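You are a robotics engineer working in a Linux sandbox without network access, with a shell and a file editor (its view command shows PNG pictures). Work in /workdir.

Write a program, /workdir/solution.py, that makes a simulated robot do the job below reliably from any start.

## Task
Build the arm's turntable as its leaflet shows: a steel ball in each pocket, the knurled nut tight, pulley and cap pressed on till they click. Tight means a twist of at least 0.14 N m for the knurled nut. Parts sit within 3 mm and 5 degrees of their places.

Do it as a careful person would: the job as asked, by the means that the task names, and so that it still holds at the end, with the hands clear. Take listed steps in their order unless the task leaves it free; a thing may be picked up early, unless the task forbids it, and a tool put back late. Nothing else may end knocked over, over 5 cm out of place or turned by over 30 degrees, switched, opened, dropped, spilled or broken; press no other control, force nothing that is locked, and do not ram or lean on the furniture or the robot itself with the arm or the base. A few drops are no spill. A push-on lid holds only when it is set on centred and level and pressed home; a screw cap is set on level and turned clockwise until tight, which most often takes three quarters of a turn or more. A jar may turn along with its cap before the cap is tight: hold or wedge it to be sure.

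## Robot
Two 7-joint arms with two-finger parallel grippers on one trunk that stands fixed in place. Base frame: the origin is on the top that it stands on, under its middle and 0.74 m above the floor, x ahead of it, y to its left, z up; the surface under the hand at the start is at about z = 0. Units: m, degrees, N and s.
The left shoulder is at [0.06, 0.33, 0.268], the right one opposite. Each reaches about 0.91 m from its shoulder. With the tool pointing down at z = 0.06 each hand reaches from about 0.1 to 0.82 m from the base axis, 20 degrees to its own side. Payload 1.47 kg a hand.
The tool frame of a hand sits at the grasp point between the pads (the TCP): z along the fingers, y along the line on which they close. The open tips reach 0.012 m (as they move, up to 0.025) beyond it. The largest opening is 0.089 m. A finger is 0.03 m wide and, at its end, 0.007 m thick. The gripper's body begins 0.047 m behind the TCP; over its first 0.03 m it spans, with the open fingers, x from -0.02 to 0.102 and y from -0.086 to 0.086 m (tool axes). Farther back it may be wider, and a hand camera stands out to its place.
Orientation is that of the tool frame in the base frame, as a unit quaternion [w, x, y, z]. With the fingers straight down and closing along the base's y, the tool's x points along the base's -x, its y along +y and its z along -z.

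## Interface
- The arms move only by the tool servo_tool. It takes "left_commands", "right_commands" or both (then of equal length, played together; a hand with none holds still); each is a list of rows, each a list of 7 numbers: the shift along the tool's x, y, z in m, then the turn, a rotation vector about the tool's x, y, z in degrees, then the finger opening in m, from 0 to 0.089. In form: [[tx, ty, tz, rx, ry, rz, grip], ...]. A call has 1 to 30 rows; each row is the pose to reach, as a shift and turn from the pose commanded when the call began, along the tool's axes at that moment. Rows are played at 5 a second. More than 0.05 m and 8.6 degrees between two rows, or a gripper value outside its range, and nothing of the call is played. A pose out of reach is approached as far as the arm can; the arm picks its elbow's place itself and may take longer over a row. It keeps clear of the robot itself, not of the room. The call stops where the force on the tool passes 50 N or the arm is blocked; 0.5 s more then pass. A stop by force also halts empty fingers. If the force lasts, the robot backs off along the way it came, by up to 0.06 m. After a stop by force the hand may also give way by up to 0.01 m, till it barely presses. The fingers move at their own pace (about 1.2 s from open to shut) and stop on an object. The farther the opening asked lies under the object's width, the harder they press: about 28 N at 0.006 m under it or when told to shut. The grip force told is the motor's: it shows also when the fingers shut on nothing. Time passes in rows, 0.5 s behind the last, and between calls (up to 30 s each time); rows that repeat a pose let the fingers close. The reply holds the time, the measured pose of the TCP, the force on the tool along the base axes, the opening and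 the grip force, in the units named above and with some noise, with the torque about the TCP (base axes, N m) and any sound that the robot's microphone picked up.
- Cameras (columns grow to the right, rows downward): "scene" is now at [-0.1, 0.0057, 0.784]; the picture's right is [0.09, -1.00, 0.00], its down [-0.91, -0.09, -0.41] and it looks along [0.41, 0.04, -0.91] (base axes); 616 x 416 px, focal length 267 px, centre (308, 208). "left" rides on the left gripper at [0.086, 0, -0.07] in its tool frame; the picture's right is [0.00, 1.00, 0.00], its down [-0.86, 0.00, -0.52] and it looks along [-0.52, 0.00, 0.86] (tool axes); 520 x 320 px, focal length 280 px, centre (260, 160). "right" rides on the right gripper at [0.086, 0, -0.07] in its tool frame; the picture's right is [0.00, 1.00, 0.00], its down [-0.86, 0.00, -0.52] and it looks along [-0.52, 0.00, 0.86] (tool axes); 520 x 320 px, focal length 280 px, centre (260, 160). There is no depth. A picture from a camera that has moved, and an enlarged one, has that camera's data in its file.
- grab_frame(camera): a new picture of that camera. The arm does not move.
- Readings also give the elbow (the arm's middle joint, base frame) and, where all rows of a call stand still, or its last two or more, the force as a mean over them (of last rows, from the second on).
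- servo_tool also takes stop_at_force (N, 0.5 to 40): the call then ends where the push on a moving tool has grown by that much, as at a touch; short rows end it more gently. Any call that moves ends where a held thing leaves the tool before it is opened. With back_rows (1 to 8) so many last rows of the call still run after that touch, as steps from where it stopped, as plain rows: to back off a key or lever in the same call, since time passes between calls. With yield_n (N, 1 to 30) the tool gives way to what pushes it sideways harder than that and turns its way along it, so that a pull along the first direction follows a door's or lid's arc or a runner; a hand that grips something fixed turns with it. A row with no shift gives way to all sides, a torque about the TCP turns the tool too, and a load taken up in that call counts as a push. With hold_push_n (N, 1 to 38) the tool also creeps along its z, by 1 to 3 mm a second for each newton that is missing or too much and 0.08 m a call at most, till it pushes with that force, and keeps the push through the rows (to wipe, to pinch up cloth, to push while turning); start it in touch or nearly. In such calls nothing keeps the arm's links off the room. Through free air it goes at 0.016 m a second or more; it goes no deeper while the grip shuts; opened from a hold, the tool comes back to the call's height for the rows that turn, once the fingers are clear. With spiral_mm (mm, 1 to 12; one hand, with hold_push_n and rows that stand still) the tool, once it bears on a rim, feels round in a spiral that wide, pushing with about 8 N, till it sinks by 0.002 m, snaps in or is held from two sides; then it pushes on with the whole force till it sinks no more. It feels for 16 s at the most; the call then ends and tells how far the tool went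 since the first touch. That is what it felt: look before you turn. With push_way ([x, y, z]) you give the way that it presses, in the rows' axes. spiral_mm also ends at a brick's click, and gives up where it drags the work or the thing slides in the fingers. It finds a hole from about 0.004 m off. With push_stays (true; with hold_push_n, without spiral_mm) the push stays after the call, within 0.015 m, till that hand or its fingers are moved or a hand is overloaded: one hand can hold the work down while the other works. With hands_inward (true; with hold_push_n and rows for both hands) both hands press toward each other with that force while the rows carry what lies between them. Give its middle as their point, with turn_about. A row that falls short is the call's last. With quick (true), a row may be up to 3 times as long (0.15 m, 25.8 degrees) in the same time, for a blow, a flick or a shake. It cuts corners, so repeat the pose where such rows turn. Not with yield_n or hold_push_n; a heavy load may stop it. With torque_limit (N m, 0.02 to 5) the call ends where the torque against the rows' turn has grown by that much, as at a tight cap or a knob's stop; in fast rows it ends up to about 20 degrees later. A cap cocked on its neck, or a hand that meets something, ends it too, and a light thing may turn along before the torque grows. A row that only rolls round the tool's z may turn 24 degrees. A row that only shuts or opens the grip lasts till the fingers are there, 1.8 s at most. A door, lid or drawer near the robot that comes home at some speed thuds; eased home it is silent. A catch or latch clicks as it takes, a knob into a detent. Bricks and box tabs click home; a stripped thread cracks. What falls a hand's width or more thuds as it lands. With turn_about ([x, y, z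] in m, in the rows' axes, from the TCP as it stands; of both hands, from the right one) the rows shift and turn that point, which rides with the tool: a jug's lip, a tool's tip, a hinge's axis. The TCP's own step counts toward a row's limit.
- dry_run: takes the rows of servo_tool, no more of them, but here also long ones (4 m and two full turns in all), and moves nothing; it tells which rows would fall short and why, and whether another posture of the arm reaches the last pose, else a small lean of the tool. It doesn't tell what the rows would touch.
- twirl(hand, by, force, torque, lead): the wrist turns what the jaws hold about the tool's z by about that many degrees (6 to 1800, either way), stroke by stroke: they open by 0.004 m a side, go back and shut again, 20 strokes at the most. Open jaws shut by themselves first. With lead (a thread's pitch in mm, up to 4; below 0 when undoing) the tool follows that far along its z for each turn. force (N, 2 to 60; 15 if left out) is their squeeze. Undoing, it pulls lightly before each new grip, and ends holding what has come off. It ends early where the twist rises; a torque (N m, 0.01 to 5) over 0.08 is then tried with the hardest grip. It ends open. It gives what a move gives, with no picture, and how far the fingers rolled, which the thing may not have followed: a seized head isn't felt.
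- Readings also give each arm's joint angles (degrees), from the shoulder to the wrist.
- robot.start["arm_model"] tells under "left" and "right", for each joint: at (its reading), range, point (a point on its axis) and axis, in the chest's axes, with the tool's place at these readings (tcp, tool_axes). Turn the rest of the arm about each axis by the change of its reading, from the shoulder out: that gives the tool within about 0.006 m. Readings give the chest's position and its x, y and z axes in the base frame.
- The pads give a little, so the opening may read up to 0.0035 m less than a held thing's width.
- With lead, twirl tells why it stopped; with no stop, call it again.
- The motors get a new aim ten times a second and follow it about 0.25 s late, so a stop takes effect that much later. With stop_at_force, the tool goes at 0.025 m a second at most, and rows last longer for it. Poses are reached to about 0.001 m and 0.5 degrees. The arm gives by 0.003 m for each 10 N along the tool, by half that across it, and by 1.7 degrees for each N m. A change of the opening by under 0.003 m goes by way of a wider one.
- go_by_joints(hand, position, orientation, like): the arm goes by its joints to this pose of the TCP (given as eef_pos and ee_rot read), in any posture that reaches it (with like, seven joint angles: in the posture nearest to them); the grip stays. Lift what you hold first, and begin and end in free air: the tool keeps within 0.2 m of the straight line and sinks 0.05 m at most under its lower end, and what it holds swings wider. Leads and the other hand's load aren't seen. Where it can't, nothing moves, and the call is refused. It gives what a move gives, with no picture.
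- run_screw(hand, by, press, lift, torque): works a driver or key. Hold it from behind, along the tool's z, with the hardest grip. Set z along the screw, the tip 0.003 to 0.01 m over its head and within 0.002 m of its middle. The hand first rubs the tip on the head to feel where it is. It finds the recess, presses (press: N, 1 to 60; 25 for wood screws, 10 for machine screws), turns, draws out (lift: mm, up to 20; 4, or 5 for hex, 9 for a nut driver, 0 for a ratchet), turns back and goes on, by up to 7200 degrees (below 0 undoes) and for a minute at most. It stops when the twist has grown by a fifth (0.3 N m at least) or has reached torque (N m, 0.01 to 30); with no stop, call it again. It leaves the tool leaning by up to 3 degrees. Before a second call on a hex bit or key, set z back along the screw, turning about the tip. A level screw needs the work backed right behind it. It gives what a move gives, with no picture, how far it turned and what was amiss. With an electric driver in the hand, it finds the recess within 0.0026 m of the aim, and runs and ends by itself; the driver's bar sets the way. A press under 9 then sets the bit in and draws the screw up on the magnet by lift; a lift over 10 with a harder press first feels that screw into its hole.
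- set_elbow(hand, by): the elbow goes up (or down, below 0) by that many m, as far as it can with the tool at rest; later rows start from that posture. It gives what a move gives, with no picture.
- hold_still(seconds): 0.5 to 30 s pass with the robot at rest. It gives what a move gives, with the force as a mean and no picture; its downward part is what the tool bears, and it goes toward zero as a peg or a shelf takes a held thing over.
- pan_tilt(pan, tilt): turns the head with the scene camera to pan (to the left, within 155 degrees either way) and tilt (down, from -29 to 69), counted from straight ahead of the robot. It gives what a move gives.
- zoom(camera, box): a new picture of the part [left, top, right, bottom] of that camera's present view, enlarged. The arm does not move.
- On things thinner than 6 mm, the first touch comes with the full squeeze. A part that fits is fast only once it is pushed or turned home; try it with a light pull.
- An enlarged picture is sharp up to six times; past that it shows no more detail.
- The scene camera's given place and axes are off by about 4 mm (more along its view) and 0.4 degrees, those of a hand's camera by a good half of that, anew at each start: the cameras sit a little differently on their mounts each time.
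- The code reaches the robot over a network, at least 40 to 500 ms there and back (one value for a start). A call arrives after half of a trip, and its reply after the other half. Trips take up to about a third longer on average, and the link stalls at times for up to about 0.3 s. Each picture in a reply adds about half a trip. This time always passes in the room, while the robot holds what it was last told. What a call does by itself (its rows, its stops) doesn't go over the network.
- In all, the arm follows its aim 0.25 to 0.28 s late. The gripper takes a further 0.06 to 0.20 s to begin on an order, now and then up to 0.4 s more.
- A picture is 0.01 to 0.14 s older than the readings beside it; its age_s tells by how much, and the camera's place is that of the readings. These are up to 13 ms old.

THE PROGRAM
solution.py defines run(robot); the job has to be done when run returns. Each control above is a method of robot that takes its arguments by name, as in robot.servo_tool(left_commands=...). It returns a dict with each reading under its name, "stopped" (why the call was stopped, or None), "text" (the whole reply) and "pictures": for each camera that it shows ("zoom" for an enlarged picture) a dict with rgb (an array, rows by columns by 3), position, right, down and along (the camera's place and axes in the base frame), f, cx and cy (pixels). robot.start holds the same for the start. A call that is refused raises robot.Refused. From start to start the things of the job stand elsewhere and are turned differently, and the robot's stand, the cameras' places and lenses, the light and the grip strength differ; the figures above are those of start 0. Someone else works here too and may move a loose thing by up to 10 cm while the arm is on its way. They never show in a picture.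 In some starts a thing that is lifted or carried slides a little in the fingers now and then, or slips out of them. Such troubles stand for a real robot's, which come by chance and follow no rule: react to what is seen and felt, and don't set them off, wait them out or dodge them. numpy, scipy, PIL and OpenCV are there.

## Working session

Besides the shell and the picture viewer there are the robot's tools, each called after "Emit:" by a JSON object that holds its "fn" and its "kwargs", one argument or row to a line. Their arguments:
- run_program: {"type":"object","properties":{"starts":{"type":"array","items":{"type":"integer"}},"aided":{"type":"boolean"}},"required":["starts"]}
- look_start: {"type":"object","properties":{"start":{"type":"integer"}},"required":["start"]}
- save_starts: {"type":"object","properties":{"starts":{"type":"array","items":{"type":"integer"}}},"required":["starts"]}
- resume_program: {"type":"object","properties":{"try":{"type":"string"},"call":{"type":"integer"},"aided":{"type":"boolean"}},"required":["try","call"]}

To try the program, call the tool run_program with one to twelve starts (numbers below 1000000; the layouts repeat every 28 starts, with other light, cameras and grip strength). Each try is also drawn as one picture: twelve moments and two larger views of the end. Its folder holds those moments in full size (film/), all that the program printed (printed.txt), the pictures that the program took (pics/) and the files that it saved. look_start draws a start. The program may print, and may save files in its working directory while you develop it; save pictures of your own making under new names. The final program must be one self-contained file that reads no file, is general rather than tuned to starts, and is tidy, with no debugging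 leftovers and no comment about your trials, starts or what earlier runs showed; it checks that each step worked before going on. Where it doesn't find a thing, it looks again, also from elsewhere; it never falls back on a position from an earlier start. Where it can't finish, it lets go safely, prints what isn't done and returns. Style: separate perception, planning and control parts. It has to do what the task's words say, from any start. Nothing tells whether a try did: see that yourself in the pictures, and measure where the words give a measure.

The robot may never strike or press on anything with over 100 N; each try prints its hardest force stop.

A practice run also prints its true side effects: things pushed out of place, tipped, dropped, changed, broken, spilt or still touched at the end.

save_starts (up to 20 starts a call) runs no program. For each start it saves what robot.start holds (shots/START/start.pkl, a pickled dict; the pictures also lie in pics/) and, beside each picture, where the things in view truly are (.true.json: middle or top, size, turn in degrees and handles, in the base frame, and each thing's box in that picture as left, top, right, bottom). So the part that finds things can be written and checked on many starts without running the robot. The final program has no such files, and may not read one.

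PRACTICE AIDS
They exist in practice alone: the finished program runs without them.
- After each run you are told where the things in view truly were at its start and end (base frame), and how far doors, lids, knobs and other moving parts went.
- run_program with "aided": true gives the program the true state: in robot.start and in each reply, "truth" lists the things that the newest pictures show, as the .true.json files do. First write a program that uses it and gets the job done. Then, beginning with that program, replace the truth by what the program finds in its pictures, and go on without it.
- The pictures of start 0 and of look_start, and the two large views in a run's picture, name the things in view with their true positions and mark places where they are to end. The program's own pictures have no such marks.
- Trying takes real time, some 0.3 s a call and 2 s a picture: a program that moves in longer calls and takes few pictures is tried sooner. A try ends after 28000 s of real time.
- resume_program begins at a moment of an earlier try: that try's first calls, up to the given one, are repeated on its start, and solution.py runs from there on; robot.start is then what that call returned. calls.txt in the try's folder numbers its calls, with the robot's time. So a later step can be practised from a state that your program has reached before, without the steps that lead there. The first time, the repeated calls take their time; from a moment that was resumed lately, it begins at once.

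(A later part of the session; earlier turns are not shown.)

```bash
cd /workdir; wc -l src/*; cat src/00_head.py src/10_geometry.py src/20_parts.py
```

```text
    16 src/00_head.py
   119 src/10_geometry.py
    85 src/20_parts.py
   476 src/30_perception.py
   548 src/40_planning.py
   236 src/50_control.py
   592 src/60_job.py
  2072 total
"""Build the turntable of the leaflet: cage, ten balls, platter, pulley, bearing, spacer, washer, nut, cap.

Sections: geometry, the parts, perception, planning, control, the job. Lengths are in metres.
"""
from contextlib import suppress
from copy import copy
from dataclasses import dataclass, field, replace
from functools import lru_cache, partial
from heapq import heappop, heappush
from itertools import product

import cv2
import numpy as np
from scipy import ndimage
from scipy.optimize import least_squares
from scipy.spatial.transform import Rotation


# ---------------------------------------------------------------- geometry

UP = np.array([0.0, 0.0, 1.0])


def rotation(axis, angle):
    """Rotation matrices about unit axes (..., 3) by angles (...) in radians."""
    axis, angle = np.asarray(axis, float), np.asarray(angle, float)
    x, y, z = np.moveaxis(axis, -1, 0)
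    o = np.zeros_like(x)
    k = np.stack([np.stack([o, -z, y], -1), np.stack([z, o, -x], -1), np.stack([-y, x, o], -1)], -2)
    return np.eye(3) + np.sin(angle)[..., None, None] * k + (1 - np.cos(angle))[..., None, None] * (k @ k)


def from_rotvec(vector):
    return Rotation.from_rotvec(vector).as_matrix()


def to_rotvec(matrix):
    return Rotation.from_matrix(matrix).as_rotvec()


def norm(v):
    return np.linalg.norm(v, axis=-1)


def unit(v):
    v = np.asarray(v, float)
    return v / np.maximum(norm(v), 1e-12)[..., None]


def dot(a, b):
    return np.sum(a * b, -1)


def turned(matrix, v):
    return np.sum(matrix * np.asarray(v)[..., None, :], -1)


def angle_about(axis, a, b):
    """The turn about an axis that brings direction a round to direction b."""
    return np.arctan2(dot(axis, np.cross(a, b)), dot(a, b) - dot(axis, a) * dot(axis, b))


def apart(a, b):
    """Distance between points as seen from above."""
    return norm(np.asarray(a)[..., :2] - np.asarray(b)[..., :2])


def at_height(point, z):
    return np.array([point[0], point[1], z])


def circle(radius, z, angles):
    return np.stack(np.broadcast_arrays(radius * np.cos(angles), radius * np.sin(angles), z), -1)


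def round_angles(count):
    return np.arange(count) * 2 * np.pi / count


def ramp(value, start, end):
    """0 at start, 1 at end, level beyond both."""
    return np.clip((value - start) / (end - start), 0, 1)


def tilt_of(axis):
    return float(np.degrees(np.arccos(np.clip(axis[2], -1, 1))))


def tilting_to(axis):
    """The shortest turn that brings the upright to an axis."""
    return rotation(unit(np.cross(UP, axis) + [1e-9, 0, 0]), np.radians(tilt_of(axis)))


@dataclass(frozen=True, eq=False)
class Pose:
    """A frame: its origin, and its axes as the columns of a matrix."""
    position: np.ndarray
    axes: np.ndarray = field(default_factory=lambda: np.eye(3))

    def __matmul__(self, inner):
        return Pose(self.place(inner.position), self.axes @ inner.axes)

    def inverse(self):
        return Pose(-self.position @ self.axes, self.axes.T)

    def place(self, local_points):
        return np.asarray(local_points) @ self.axes.T + self.position

    def local(self, points):
        return (np.asarray(points) - self.position) @ self.axes

    def shifted(self, shift):
        return Pose(self.position + shift, self.axes)

    def raised(self, height):
        return self.shifted(height * UP)

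    def backed(self, distance):
        return self.shifted(-distance * self.axes[:, 2])

    def toward(self, other, share):
        turn = to_rotvec(self.axes.T @ other.axes)
        return Pose(self.position + share * (other.position - self.position), self.axes @ from_rotvec(share * turn))

    def turn_to(self, other):
        return np.degrees(norm(to_rotvec(self.axes.T @ other.axes)))


def hand_axes(yaw, pitch=0.0):
    """Tool axes with the fingers down, the camera facing along yaw, and the fingers pitched that way (degrees)."""
    return Rotation.from_euler('ZY', [yaw, -pitch], degrees=True).as_matrix() @ np.diag([-1.0, 1.0, -1.0])


def yaw_and_pitch(axes):
    return np.degrees(np.arctan2(-axes[0, 1], axes[1, 1])), np.degrees(np.arcsin(-axes[2, 0]))


# ---------------------------------------------------------------- the parts

def mm(*rows):
    return np.array(rows) / 1000


@dataclass(frozen=True, eq=False)
class Part:
    """A round part; heights count from its foot. A ring is (inner radius, outer radius, height) in mm."""
    name: str
    body: np.ndarray      # rows of radius, top: the cylinders that enclose it
    edges: np.ndarray     # rows of radius, height at the far side, height at the near side: its outline
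    patches: tuple = ()   # its look from above: pairs of a colour and a ring
    contrast: tuple = ()  # a ring, another ring, and by how much the first is lighter (log ratio)
    hue: str = ''         # a colour that alone marks its outline
    crisp: float = 0.45   # how well its outline fits at least, where it really is
    boss: float = 0.0     # height of a narrower foot under its widest cylinder
    width: float = 0.0    # between the fingers
    tips: float = 0.0     # height of the fingertips that grip it
    seat: float = 0.0     # height of its foot on the finished turntable
    slack: float = 0.003  # how far over its seat it may be let go

    @property
    def radius(self):
        return self.body[0, 0]

    @property
    def height(self):
        return self.body[-1, 1]

    @property
    def waist(self):
        """The height of the middle of its widest cylinder."""
        return (self.boss + self.body[0, 1]) / 2

    @property
    def colour(self):
        return self.patches[0][0]

    def depth(self, axis):
        """How far it reaches below its middle when its axis points that way."""
        radii, heights = np.vstack([(self.radius, 0), self.body]).T
        return float(np.max(radii * np.hypot(*axis[:2]) + (self.height / 2 - heights) * axis[2]))


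BASE = Part('base', mm((70, 16), (18, 24), (8.5, 57), (5.8, 92)), mm((46.8, 16, 16), (57.2, 16, 16)),
            (('pale', (48, 56, 16)), ('not table', (59, 68, 16)), ('not table', (28, 45, 16))),
            ((48, 56, 16), (60, 67, 16), 0.45))
CAGE = Part('ball cage', mm((69.5, 7), (22, 17)), mm((68.5, 5.4, 0.7)),
            (('orange', (64, 68, 7)), ('orange', (26, 40, 7)), ('not orange', (72, 78, 4))),
            hue='orange', width=0.044, tips=0.0095, seat=0.016)
BALL = Part('steel ball', mm((9.5, 14), (8.3, 17), (5.8, 19)), mm((9.5, 9.5, 9.5)),
            (('pale', (3, 5.5, 13)), ('not pale', (10, 13, 10)), ('table', (12, 18, 9))),
            ((0, 4, 14), (7, 12, 11), 0.1), crisp=0.27, width=0.019, tips=0.005, seat=0.016)
PLATTER = Part('platter', mm((68, 8), (22, 28)), mm((67.5, 7.7, 7)),
               (('blue', (58, 66, 8)), ('blue', (26, 50, 8)), ('not blue', (71, 77, 4))),
               hue='blue', width=0.044, tips=0.012, seat=0.035)
PULLEY = Part('pulley', mm((29.5, 14)), mm((29.4, 14, 14), (23.6, 14, 14)),
              (('pale', (24, 28, 14)), ('table', (0, 14, 7)), ('table', (34, 41, 7))),
              width=0.059, tips=0.004, seat=0.043)
BEARING = Part('bearing', mm((16, 10)), mm((16, 9.7, 9.7), (12.7, 9.8, 9.8), (8.85, 9.7, 9.7)),
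               (('red', (9.7, 11.7, 9.3)), ('not red', (0, 7, 9.3)), ('not red', (14, 17, 9.3)), ('table', (19, 25, 5))),
               width=0.032, tips=0.0025, seat=0.057, slack=0.007)
SPACER = Part('spacer', mm((9.5, 13)), mm((9.5, 12.5, 0.5), (6.15, 12, 12)),
              (('pale', (7, 9, 13)), ('table', (13, 19, 7))), ((7, 9, 13), (2.5, 5, 13), 0.35),
              width=0.019, tips=0.004, seat=0.067)
WASHER = Part('washer', mm((13, 4)), mm((13, 3.7, 3.7), (4.35, 3.4, 3.4)),
              (('yellow', (6, 12, 4)), ('not yellow', (15, 18, 2)), ('table', (16, 22, 2))),
              width=0.026, tips=0.0, seat=0.080)
NUT = Part('knurled nut', mm((17, 14), (5, 22)), mm((16.5, 13.7, 2.6), (5, 21.1, 21.1)),
           (('dark', (10, 16, 14)), ('table', (22, 28, 7))), ((0, 3, 22), (10, 16, 14), 0.5),
           boss=0.002, width=0.034, tips=0.004, seat=0.0845)
CAP = Part('encoder cap', mm((10, 14)), mm((9.85, 12.6, 0.6), (4, 13.8, 13.8)),
           (('red', (5.5, 9, 14)), ('not red', (14, 18, 7)), ('table', (14, 20, 7))),
           width=0.020, tips=0.004, seat=0.0985)
TRAY_RING = Part('tray ring', mm((9, 8)), mm((9, 8, 4), (6, 8, 8)), crisp=0.32)
TRAY_PEG = Part('tray peg', mm((6.7, 12.5), (2.4, 16)), mm((6.7, 12.5, 12.5), (2.4, 15.6, 15.6)), crisp=0.42)
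ORDER = (CAGE, BALL, PLATTER, PULLEY, BEARING, SPACER, WASHER, NUT, CAP)

POCKETS = 10
POCKET_CIRCLE = 0.052
THREAD_PITCH_MM = 1.25
TRAY_TOP = 0.004
```

```bash
cd /workdir; head -c 29000 src/30_perception.py
```

```text
# ---------------------------------------------------------------- perception

GREY_FROM_WOOD = np.array([-0.10, 0.19])   # step in (log R/G, log B/G) from the table's wood to neutral grey
HUES = {'red': (-27, 16, 0.25), 'orange': (-55, -28, 0.38), 'yellow': (-90, -58, 0.38),
        'blue': (110, 155, 0.38), 'green': (185, 235, 0.13)}   # range of hue, least strength


def log_colour(rgb):
    return np.log(rgb.astype(np.float32) + 6)


def chroma(logs):
    return logs[..., ::2] - logs[..., 1:2]


def commonest_chroma(rgb):
    """The tint of the table, in a picture that is mostly of the table."""
    logs = log_colour(cv2.blur(rgb, (5, 5))[::3, ::3]).reshape(-1, 3)
    tints = chroma(logs)
    tints = tints[(logs[:, 1] > np.log(70)) & (tints[:, 0] - tints[:, 1] > 0.36)]
    centre = np.median(tints, 0)
    for width in (0.15, 0.08, 0.04, 0.04):
        centre = np.average(tints, 0, 1e-9 + np.exp(-0.5 * (norm(tints - centre) / width) ** 2))
    return centre


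def colour_maps(rgb, wood):
    """For each colour name, how far each pixel is of that colour (0 to 1); also its 'light', 'warmth' and 'edge'."""
    logs = log_colour(cv2.GaussianBlur(rgb, (0, 0), 0.7))
    tint = chroma(logs) - (wood + GREY_FROM_WOOD).astype(np.float32)
    strength, hue = norm(tint), np.degrees(np.arctan2(tint[..., 1], tint[..., 0]))
    greyness = 1 + tint @ GREY_FROM_WOOD / (GREY_FROM_WOOD @ GREY_FROM_WOOD)
    maps = {}
    for name, (low, high, least) in HUES.items():
        beside = abs((hue - (low + high) / 2 + 180) % 360 - 180) - (high - low) / 2
        maps[name] = ramp(beside, 4, -4) * ramp(strength, least, 1.45 * least)
    woody = ramp(norm(tint + GREY_FROM_WOOD), 0.15, 0.1)
    lit = logs[..., 1][woody > 0.9]
    maps['light'] = logs[..., 1] - (np.percentile(lit, 60) if lit.size > 0.05 * woody.size else np.log(150))
    maps['dark'] = ramp(maps['light'], -0.55, -0.8) * ramp(strength, 0.4, 0.28)
    maps['pale'] = ramp(maps['light'], -0.75, -0.5) * ramp(greyness, 0.42, 0.66) * ramp(strength, 0.24, 0.16)
    maps['wood'] = woody * ramp(maps['light'], -1.1, -0.8)
    maps['table'] = np.maximum(maps['wood'], maps['green'])
    maps['warmth'] = tint[..., 0] - tint[..., 1]
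    slope = np.hypot(*np.gradient(maps['light']))
    maps['edge'] = slope / (slope + 0.02) - cv2.GaussianBlur(slope / (slope + 0.02), (0, 0), 3)
    return {name: values.astype(np.float32) for name, values in maps.items()}


class View:
    """A picture, the pose that it was taken from, and the pixels that the robot does not hide."""

    def __init__(self, picture, wood):
        self.rgb = np.ascontiguousarray(picture['rgb'], np.uint8)
        self.focal, self.centre = picture['f'], np.array([picture['cx'], picture['cy']]) - 0.5
        axes = np.array([picture['right'], picture['down'], picture['along']]).T
        self.told = self.pose = Pose(np.array(picture['position']), from_rotvec(to_rotvec(axes)))
        self.clear = np.ones(self.rgb.shape[:2], np.float32)
        self.logs = cv2.GaussianBlur(log_colour(self.rgb), (0, 0), 0.8)
        self.colours = colour_maps(self.rgb, wood)

    def project(self, points, pose=None):
        local = (pose or self.pose).local(points)
        return self.centre + self.focal * local[..., :2] / np.maximum(local[..., 2:], 1e-3)

    def pixel_size(self, point):
        return self.pose.local(point)[2] / self.focal

    def without(self, solids):
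        """This view with convex solids masked out, each given by its corner points."""
        view = copy(self)
        view.clear = self.clear.copy()
        for corners in solids:
            ahead = corners[self.pose.local(corners)[:, 2] > 0.01]
            if len(ahead):
                cv2.fillConvexPoly(view.clear, cv2.convexHull(self.project(ahead).astype(np.int32)), 0.0)
        return view

    def against_anything(self, part):
        """This view with all that lacks a part's main colour counted as the table."""
        view = copy(self)
        view.colours = {**self.colours, 'table': 1 - self.colours[part.colour]}
        return view

    @staticmethod
    def sample(image, pixels):
        """Values of an image at pixels (rows, columns, 2); 0 outside it."""
        return cv2.remap(image, pixels.astype(np.float32), None, cv2.INTER_LINEAR)

    def sees(self, points):
        return self.sample(self.clear, self.project(np.reshape(points, (1, -1, 3))))[0] > 0.99

    def colour_map(self, colour):
        return 1 - self.colours[colour[4:]] if colour.startswith('not ') else self.colours[colour]

    def mean(self, colour, points):
        """The mean of a colour map over those of the points that show."""
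        pixels = self.project(np.reshape(points, (1, -1, 3)))
        clear = self.sample(self.clear, pixels)
        return float(np.sum(self.sample(self.colour_map(colour), pixels) * clear) / max(clear.sum(), 1))


@dataclass(eq=False)
class Thing:
    """A part found lying somewhere, and what has been tried on it."""
    part: Part
    foot: np.ndarray
    score: float = 1.0
    axis: np.ndarray = field(default_factory=UP.copy)
    stray: bool = False      # it has fallen, and does not stand upright on the table
    examined: bool = False   # it is known how it lies
    doubts: int = 0
    tried_yaws: list = field(default_factory=list)
    tried_arms: list = field(default_factory=list)

    @property
    def belief(self):
        return self.score - 0.12 * self.doubts

    @property
    def middle(self):
        return self.foot + self.part.height / 2 * self.axis


class Overhead:
    """A square grid over the table on which a view is seen as from straight above."""

    def __init__(self, view, centre, half, step=None):
        self.view = view
        self.step = step or max(0.001, 0.8 * view.pixel_size(centre), half / 250)
        ticks = np.arange(-half, half, self.step)
        self.points = np.stack(np.meshgrid(centre[0] + ticks, centre[1] + ticks, [centre[2]], indexing='ij'), -1)[:, :, 0]
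        self.pixels = {}

    def image(self, source, height):
        if height not in self.pixels:
            self.pixels[height] = self.view.project(self.points + height * UP)
        return self.view.sample(source, self.pixels[height])

    def ring_mean(self, colour, ring):
        """The mean of a colour map over a ring round each grid point, and the share of the ring that shows."""
        inner, outer, height = mm(*ring)
        reach = int(outer / self.step) + 1
        radii = np.hypot(*np.mgrid[-reach:reach + 1, -reach:reach + 1])
        kernel = ramp(radii - inner / self.step, -0.5, 0.5) * ramp(outer / self.step - radii, -0.5, 0.5)
        kernel = (kernel / kernel.sum()).astype(np.float32)
        total, seen = (cv2.filter2D(self.image(image, height), -1, kernel, borderType=cv2.BORDER_CONSTANT)
                       for image in (self.view.colour_map(colour) * self.view.clear, self.view.clear))
        return total / np.maximum(seen, 0.05), seen

    def likeness(self, part):
        """How much each grid point looks like the foot of a part (0 to 1)."""
        score = 1.0
        for colour, ring in part.patches:
            mean, shown = self.ring_mean(colour, ring)
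            plenty = ramp(mean, 0.55, 0.9) if colour.startswith('not ') else ramp(mean, 0.35, 0.75)
            score = score * (0.8 * plenty + 0.2 * np.clip(mean, 0, 1)) * ramp(shown, 0.4, 0.85 - 4 * part.radius)
        if part.contrast:
            lighter, darker, by = part.contrast
            excess = self.ring_mean('light', lighter)[0] - self.ring_mean('light', darker)[0] - by
            score = score * (0.9 * ramp(excess, -0.12, 0.05) + 0.1 * ramp(excess, 0, 0.6))
        return score.astype(np.float32)

    def peaks(self, part, score, least, spacing):
        """Things at the grid points whose score is the highest within a spacing, the best first."""
        smooth = cv2.GaussianBlur(score, (0, 0), max(0.6, min(spacing / 9, 0.001) / self.step))
        highest = ndimage.maximum_filter(smooth, 2 * int(spacing / self.step) + 1)
        things = [Thing(part, self.points[i, j].copy(), float(score[i, j]))
                  for i, j in np.argwhere((smooth >= highest) & (score > least))]
        return sorted(things, key=lambda thing: -thing.score)

    def lumpiness(self, part):
        """How much more of a part's colour there is at each grid point than round it, however the part may lie."""
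        radius, _ = 1000 * part.body[0]
        (inside, shown), (outside, _) = (self.ring_mean(part.colour, (radius * inner, radius * outer, 0))
                                         for inner, outer in ((0, 1), (1.3, 1.7)))
        return ((inside - outside) * ramp(shown, 0.2, 0.6)).astype(np.float32)


def detect(view, centre, half, parts):
    """The parts that a view shows standing in a square round centre, at its height."""
    overhead, things = Overhead(view, centre, half + max(part.radius for part in parts) + 0.01), []
    peaks = [peak for part in parts for peak in overhead.peaks(part, overhead.likeness(part), 0.55, part.radius)]
    for peak in sorted(peaks, key=lambda thing: -thing.score - 10 * thing.part.radius):
        if all(apart(peak.foot, other.foot) > 0.75 * (peak.part.radius + other.part.radius) for other in things):
            things.append(peak)
    return [thing for thing in things if np.all(abs(thing.foot - centre) <= half)]


def detect_at_any_height(views, centre, part):
    """The places near a centre, at whatever height, where several views agree on a part; the likeliest first."""
    views, step = [view.against_anything(part) for view in views], max(0.001, part.radius / 25)
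    heights, scores = np.arange(-0.008, 0.11, 0.004), []
    for height in heights:
        overheads = [Overhead(view, at_height(centre, height), 0.09 + 2 * part.radius, step) for view in views]
        scores.append(np.mean([overhead.likeness(part) for overhead in overheads], 0))
    scores, things = ndimage.gaussian_filter(np.array(scores), 0.7), []
    peaks = (scores >= ndimage.maximum_filter(scores, (9, 13, 13))) & (scores > 0.45)
    for peak in np.argwhere(peaks):
        low, high = np.maximum(peak - (4, 6, 6), 0), peak + (5, 7, 7)
        around = scores[tuple(map(slice, low, high))]
        level, row, column = low + ndimage.center_of_mass(np.maximum(around - 0.75 * scores[tuple(peak)], 0))
        foot = at_height(overheads[0].points[0, 0], heights[0]) + (step * row, step * column, 0.004 * level)
        things.append(Thing(part, foot, float(scores[tuple(peak)])))
    return sorted(things, key=lambda thing: -thing.score)


def on_tray(view, thing):
    return view.mean('green', thing.foot + circle(thing.part.radius + 0.006, TRAY_TOP, round_angles(24))) > 0.4


def seen_higher(eye, thing, height):
    """The foot that a thing has if it looks the same from a camera, but stands at another height."""
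    sight = eye - thing.foot - thing.part.height * (0.5 if thing.part is BALL else 0.8) * UP
    return thing.foot + (height - thing.foot[2]) * sight / sight[2]


def height_on_tray(part, measured):
    """The likeliest height of a part's foot on the tray: only the washer lies anyhow across its rings."""
    if part is WASHER:
        return float(np.clip(measured, TRAY_TOP, TRAY_RING.height))
    return TRAY_RING.height if measured > TRAY_RING.height and part is not BALL else TRAY_TOP


class Outline:
    """The edges of a part at a guessed pose, and how sharp the picture is across each of their points."""

    def __init__(self, view, part, pose, reach):
        eye = pose.local(view.pose.position)
        if part is BALL:
            pose = self.facing(pose.place([0, 0, part.radius]), view.pose.position, part.radius)
        angles = round_angles(96)
        rings = [(radius, np.where(circle(1, 0, angles) @ eye > radius, near, far)) for radius, far, near in part.edges]
        self.points, beside = (pose.place(np.concatenate([circle(radius, z, angles + step) for radius, z in rings]))
                               for step in (0, 1e-3))
        self.pixels = view.project(self.points)
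        self.across = unit(view.project(beside) - self.pixels)[:, ::-1] * [1, -1]
        self.pixel = view.pixel_size(pose.position)
        self.offsets = np.arange(-int(2.4 * reach / self.pixel) - 12, int(2.4 * reach / self.pixel) + 13) / 2
        lines = self.pixels[:, None] + self.across[:, None] * self.offsets[:, None]
        self.shown = ndimage.minimum_filter1d(view.sample(view.clear, lines), 9, axis=1) > 0.99
        profile = 0.5 * view.sample(view.colours[part.hue], lines)[..., None] if part.hue else view.sample(view.logs, lines)
        self.change = 2 * norm(ndimage.gaussian_filter1d(profile, 1.5, axis=1, order=1))

    @staticmethod
    def facing(centre, eye, radius):
        """The pose in which a ball's equator is its outline."""
        sight = unit(eye - centre)
        side = unit(np.cross([1.0, 0.0, 0.0], sight))
        return Pose(centre - radius * sight, np.stack([np.cross(side, sight), side, sight], 1))

    def sharpness(self):
        """Edge strength (0 to 1) along each line across the outline, less that of the surroundings."""
        strength = self.change / (self.change + 0.04)
        narrow, wide = (ndimage.gaussian_filter1d(strength, max(2 * width / self.pixel, least), axis=1)
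                        for width, least in ((0.0002, 0.7), (0.001, 6)))
        return (narrow - wide) * self.shown

    def strongest(self):
        """The points that show a clear edge nearby: their places, the edges' pixels, and the ways across."""
        change = self.change * self.shown * np.exp(-0.5 * (self.offsets / 3) ** 2)
        rows, best = np.arange(len(change)), change[:, 1:-1].argmax(1) + 1
        before, peak, after = (self.change[rows, best + k] for k in (-1, 0, 1))
        offset = self.offsets[best] + np.clip((before - after) / (2 * (before - 2 * peak + after) - 1e-9), -1, 1) / 2
        clear = self.shown[rows, best] & (change[rows, best] > 0.5 * np.median(peak))
        return self.points[clear], (self.pixels + self.across * offset[:, None])[clear], self.across[clear]


def fit(view, part, pose, reach):
    """Slide a part's outline sideways onto the picture's edges: the best pose, and how well it agrees (0 to about 1)."""
    def gains(points, across, ways):
        return np.stack([dot(view.project(points + 1e-4 * way) - view.project(points), across) / 1e-4 for way in ways])

    for span in (reach, reach / 2, max(reach / 8, 0.0004)):
        outline = Outline(view, part, pose, max(span, 0.002))
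        ticks = np.linspace(-span, span, 31)
        shifts = np.stack(np.meshgrid(ticks, ticks), -1).reshape(-1, 2)
        columns = 2 * (shifts @ gains(outline.points, outline.across, pose.axes.T[:2]) - outline.offsets[0])
        rows = np.broadcast_to(np.arange(len(outline.points)), columns.shape)
        scores = view.sample(outline.sharpness().astype(np.float32), np.stack([columns, rows], -1)).sum(1)
        pose = pose.shifted(pose.axes[:, :2] @ shifts[scores.argmax()])
    shown = outline.shown[:, len(outline.offsets) // 2]
    support = float(4 * scores.max() / max(shown.sum(), 0.4 * len(shown)))
    if part.hue and support > 0.3:
        points, pixels, across = Outline(view, part, pose, 0.001).strongest()
        outward = unit(pose.local(points) * [1, 1, 0]) @ pose.axes.T
        slopes = gains(points, across, [*pose.axes.T[:2], outward]) / 1000
        misses = dot(pixels - view.project(points), across)
        solved = least_squares(lambda x: np.append(x @ slopes - misses, x), np.zeros(3), loss='soft_l1', f_scale=0.5)
        pose = pose.shifted(pose.axes[:, :2] @ solved.x[:2] / 1000)
    return pose, support


def fit_at_any_distance(view, part, pose):
    """As fit, for a camera whose place is known only roughly."""
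    sight = unit(pose.position - view.pose.position)
    fits = [fit(view, part, pose.shifted(depth * sight), 0.014) for depth in np.linspace(-0.015, 0.015, 11)]
    return max(fits, key=lambda result: result[1])


def tray_studs(view, centre, half):
    """The rings and pegs of the tray round a centre, which differ from it by their outlines alone."""
    overhead, studs = Overhead(view, centre, half, 0.0005), []
    green = overhead.ring_mean('green', (0, 5, 10))[0] > 0.6
    for part in (TRAY_RING, TRAY_PEG):
        score = green * sum(overhead.ring_mean('edge', (radius - 0.3, radius + 0.3, top))[0]
                            for radius, top, _ in 1000 * part.edges)
        for hint in overhead.peaks(part, score, 0.15, 0.006):
            pose, support = fit(view, part, Pose(hint.foot), 0.0015)
            if support > part.crisp and all(apart(pose.position, stud.foot) > 0.02 for stud in studs):
                studs.append(Thing(part, pose.position))
    return studs


def height_on_spindle(views, part, centre):
    """The height at which a part shows on the spindle, or None."""
    heights = np.arange(part.seat, max(BASE.height, part.seat + 0.008) + 0.001, 0.002)
    supports = [np.mean([fit(view, part, Pose(at_height(centre, height)), 0.001)[1] for view in views])
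                for height in heights]
    return heights[np.argmax(supports)] if max(supports) > part.crisp * (2 if part.hue else 1) else None


class Silhouette:
    """Compares a view with the widest cylinder of a part in many poses at once, by its edges and its colour."""

    def __init__(self, view, part):
        self.view, self.colour = view, view.colours[part.colour]
        dx, dy = (cv2.Sobel(view.logs, -1, *order, scale=1 / 8) for order in ((1, 0), (0, 1)))
        self.edges = np.dstack([dot(dy, dy) - dot(dx, dx), -2 * dot(dx, dy)])   # their directions, as doubled angles
        self.edges /= (dot(dx, dx) + dot(dy, dy) + 0.001)[..., None]
        radius, end, angles = part.edges[0, 0], part.waist - part.boss, round_angles(20) + np.pi / 20
        rings = [(ring, end, angles) for ring, height, _ in part.edges if height < part.waist + end + 0.001]
        rings.append((radius, -end, angles[:10]))
        sides = np.array(list(product((radius, -radius), [0], (-0.6 * end, 0, 0.6 * end))))
        self.points = np.vstack([circle(*ring) for ring in rings] + [sides])
        self.steps = np.vstack([circle(ring * np.pi / 10, 0, at + np.pi / 2) for ring, _, at in rings]
                               + [np.tile(0.67 * end * UP, (len(sides), 1))])
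        self.face = circle(np.mean(part.patches[0][1][:2]) / 1000, end, angles)
        self.wall, self.wall_area = circle(radius, 0, angles[2:8]), 4 * end / (np.pi * radius) * (part is not BEARING)
        margin = 0.001 + 0.06 * radius
        self.halo = circle(radius + margin, np.repeat([-1, 1], 10) * (end + margin), angles)

    def evidence(self, centres, axes, blur):
        """For the edges, the colour inside and the colour outside: what each pose gains, and the share that shows."""
        view, sight = self.view, unit(self.view.pose.position - centres)
        axes = axes * np.where(dot(axes, sight) < 0, -1, 1)[:, None]
        side = unit(np.cross(sight, axes))
        frames = np.stack([side, np.cross(axes, side), axes], 1)
        sigma = max(0.5, blur / view.pixel_size(centres[0]))
        edges, colour = (cv2.GaussianBlur(image, (0, 0), sigma) for image in (self.edges, self.colour))
        rim, ahead, inside, halo = (view.project(centres[:, None] + points @ frames) for points in (
            self.points, self.points + 0.01 * self.steps, np.vstack([self.face, self.wall]), self.halo))
        u, v = np.moveaxis(unit(ahead - rim), -1, 0)
        agreement = dot(view.sample(edges, rim), np.stack([u * u - v * v, 2 * u * v], -1)) * np.hypot(1, sigma / 2)
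        facing = dot(axes, sight)[:, None] + 1e-6
        areas = np.hstack([area.repeat(len(points), 1) / len(points) for area, points in (
            (facing, self.face), (self.wall_area * np.sqrt(abs(1 - facing ** 2)), self.wall))])
        terms = []
        for values, pixels, weights in ((agreement, rim, norm(ahead - rim)), (view.sample(colour, inside), inside, areas),
                                        (view.sample(colour, halo), halo, np.ones(halo.shape[:2]))):
            shares = weights * view.sample(view.clear, pixels) / weights.sum(1, keepdims=True)
            terms.append((dot(values, shares), shares.sum(1)))
        return np.moveaxis(terms, 1, 0)


def locate(views, part, near):
    """A part that lies anyhow with its waist near a point; only a high score says that it really is there."""
    silhouettes, random = [Silhouette(view, part) for view in views], np.random.default_rng(0)
    axes = np.vstack([UP, circle(0.5, 0.87, round_angles(4)), circle(1, 0, round_angles(10)[:5])])
    best = np.hstack([np.tile(near, (len(axes), 1)), axes])[:, None].repeat(5, 1)   # a few poses bred from each axis
    spread = np.repeat([0.002 + 0.15 * part.radius, 0.25], 3)
    for scale in np.geomspace(1, 0.05, 18):
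        poses = np.hstack([best, best.repeat(9, 1) + scale * spread * random.normal(size=(len(axes), 45, 6))])
        poses[..., 3:] = unit(poses[..., 3:])
        centres, directions = np.hsplit(poses.reshape(-1, 6), 2)
        gains, shown = np.mean([one.evidence(centres, directions, scale * spread[0] / 2) for one in silhouettes], 0)
        edges, inside, outside = gains / np.maximum(shown, 0.4)
        scores = 0.7 * edges + 0.3 * (inside - outside)
        best = np.take_along_axis(poses, np.argsort(-scores.reshape(len(axes), -1))[:, :5, None], 1)
    winner = scores.argmax()
    axis = top_end(views, part, centres[winner], directions[winner])
    axis = UP * np.sign(axis[2]) if abs(axis[2]) > 0.993 else axis
    score = min(edges[winner] / 0.6, inside[winner] / 0.85 + 2 * max(edges[winner] - 0.65, 0))
    return Thing(part, centres[winner] - part.waist * axis, float(score), axis, stray=True)


def top_end(views, part, waist, axis):
    """The axis, pointing to the part's top: the post of the nut, the magnet of the cap, else the upper end."""
    def evidence(way):
        top = waist + (part.height - part.waist) * way
        spot = Pose(top, tilting_to(way)).place(circle(0.002, 0, round_angles(8)))
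        return sum(ramp(unit(view.pose.position - top) @ way, 0.1, 0.4) * (0.6 - view.mean(part.colour, spot))
                   for view in views if view.sees(spot).all())

    return max((axis, -axis), key=evidence if part in (NUT, CAP) else lambda way: way[2])


def lumps(views, part, centre, half, heights):
    """The points in a box at which the views agree on a lump of a part's colour, the plainest first."""
    step, reach = max(0.002, part.radius / 10), half + 1.7 * part.radius
    levels = [[Overhead(view, at_height(centre, height), reach, step) for view in views] for height in heights]
    scores = np.array([np.mean([overhead.lumpiness(part) for overhead in level], 0) for level in levels])
    scores = ndimage.gaussian_filter(scores, 0.7)
    peaks = np.argwhere((scores >= ndimage.maximum_filter(scores, (7, 11, 11))) & (scores > 0.08))
    points = [levels[level][0].points[i, j] for level, i, j in sorted(peaks, key=lambda peak: -scores[tuple(peak)])]
    return [point for point in points if np.all(abs(point - centre)[:2] <= half)]


def triangulate(part, sightings, guess):
    """The foot of a part from (camera position, fitted foot) pairs, held weakly to a guessed height."""
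    lift = 0.5 * part.height * UP
    matrix, vector = 1e-3 * np.outer(UP, UP), 1e-3 * (guess[2] + lift[2]) * UP
    for eye, foot in sightings:
        sight = unit(foot + lift - eye)
        square = np.eye(3) - np.outer(sight, sight)
        matrix, vector = matrix + square, vector + square @ eye
    return np.linalg.solve(matrix, vector) - lift


def calibrate(views, feet):
    """From views of the base's white ring: the camera's error on its mount, the base's foot, and the misfit in pixels."""
    edges = [Outline(view, BASE, Pose(foot), 0.001).strongest() for view, foot in zip(views, feet)]

    def misfits(x):
        error = Pose(x[:3], from_rotvec(x[3:6]))
        return np.concatenate([dot(view.project(points - foot + x[6:], view.told @ error) - pixels, across)
                               for view, foot, (points, pixels, across) in zip(views, feet, edges)])

    def with_priors(x):
        return np.concatenate([misfits(x), x[:3] / 0.003, x[3:6] / 0.006, x[8:] / 0.003])

    start = np.concatenate([np.zeros(6), np.mean(feet, 0)])
    x = least_squares(with_priors, least_squares(with_priors, start, x_scale=1e-3).x,
                      loss='soft_l1', f_scale=0.5, x_scale=1e-3).x
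    return Pose(x[:3], from_rotvec(x[3:6])), x[6:], float(np.median(abs(misfits(x))))


def pocket_angles(view, foot, earlier, filled):
    """The directions of the cage's pockets, each the nearest to an earlier one."""
    offsets = np.linspace(-np.pi, np.pi, 18, endpoint=False) / POCKETS
    heights = np.where(filled, 0.028, 0.0215)
    points = circle(np.linspace(0.045, 0.059, 8)[:, None, None], heights[:, None], earlier[:, None] + offsets)
    pixels = view.project(foot + points.reshape(-1, len(offsets), 3))
    clear, warmth = view.sample(view.clear, pixels) + 1e-9, view.sample(view.colours['warmth'], pixels)
    gap = ramp(warmth / np.percentile(warmth[clear >= clear.mean()], 70), 0.6, 0.3)
    wave = np.sum(clear * (gap - np.average(gap, weights=clear)) * np.exp(1j * POCKETS * offsets))
    return earlier + np.angle(wave) / POCKETS


def holds_ball(view, pocket):
    """Whether a pocket shows a ball, which is lighter than the cage round it; None where the view does not tell."""
    facing = Outline.facing(pocket + BALL.radius * UP, view.pose.position, BALL.radius)
    face = facing.place(circle(np.array([[0.002], [0.0045], [0.007]]), BALL.radius, round_angles(16)))
    excess = view.mean('light', face) - view.mean('light', pocket + circle(0.0135, CAGE.body[0, 1], round_angles(24)))
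    if view.sees(face).mean() < 0.8 or abs(excess) < 0.11:
        return None
    return excess > 0 and view.mean('not orange', face) > 0.5


def backdrop_front(view, rows):
    """For each y, the x at which a leaflet stands; else a limit for the wall, or a near one where that is hidden."""
    xs = np.arange(0.44, 0.85, 0.004)
    pixels = view.project(np.stack(np.meshgrid(xs, rows, [0.0]), -1)[:, :, 0])
    hidden = view.sample(view.clear, pixels) < 0.5
    paper, covered, blue = (view.sample(view.colour_map(colour), pixels) for colour in ('pale', 'not wood', 'blue'))

    def beyond(values, count):
        return ndimage.uniform_filter1d(values, count, axis=1, origin=-(count // 2), mode='nearest')

    begins = (paper > 0.5) & (beyond(np.maximum(covered, hidden), 24) > 0.85) & (beyond(blue, 6) < 0.4) & ~hidden
    feet = xs[begins.argmax(1)][begins[:, xs < 0.62].any(1)]
    wall = 0.18 + (np.median(feet) if len(feet) else 0.5)
    begins |= (hidden & (xs > wall - 0.15)) | (xs > wall)
    return ndimage.median_filter(ndimage.grey_opening(xs[begins.argmax(1)], 3), 7)
```

```bash
cd /workdir; tail -c +29001 src/30_perception.py
```

```text
(no output)
```

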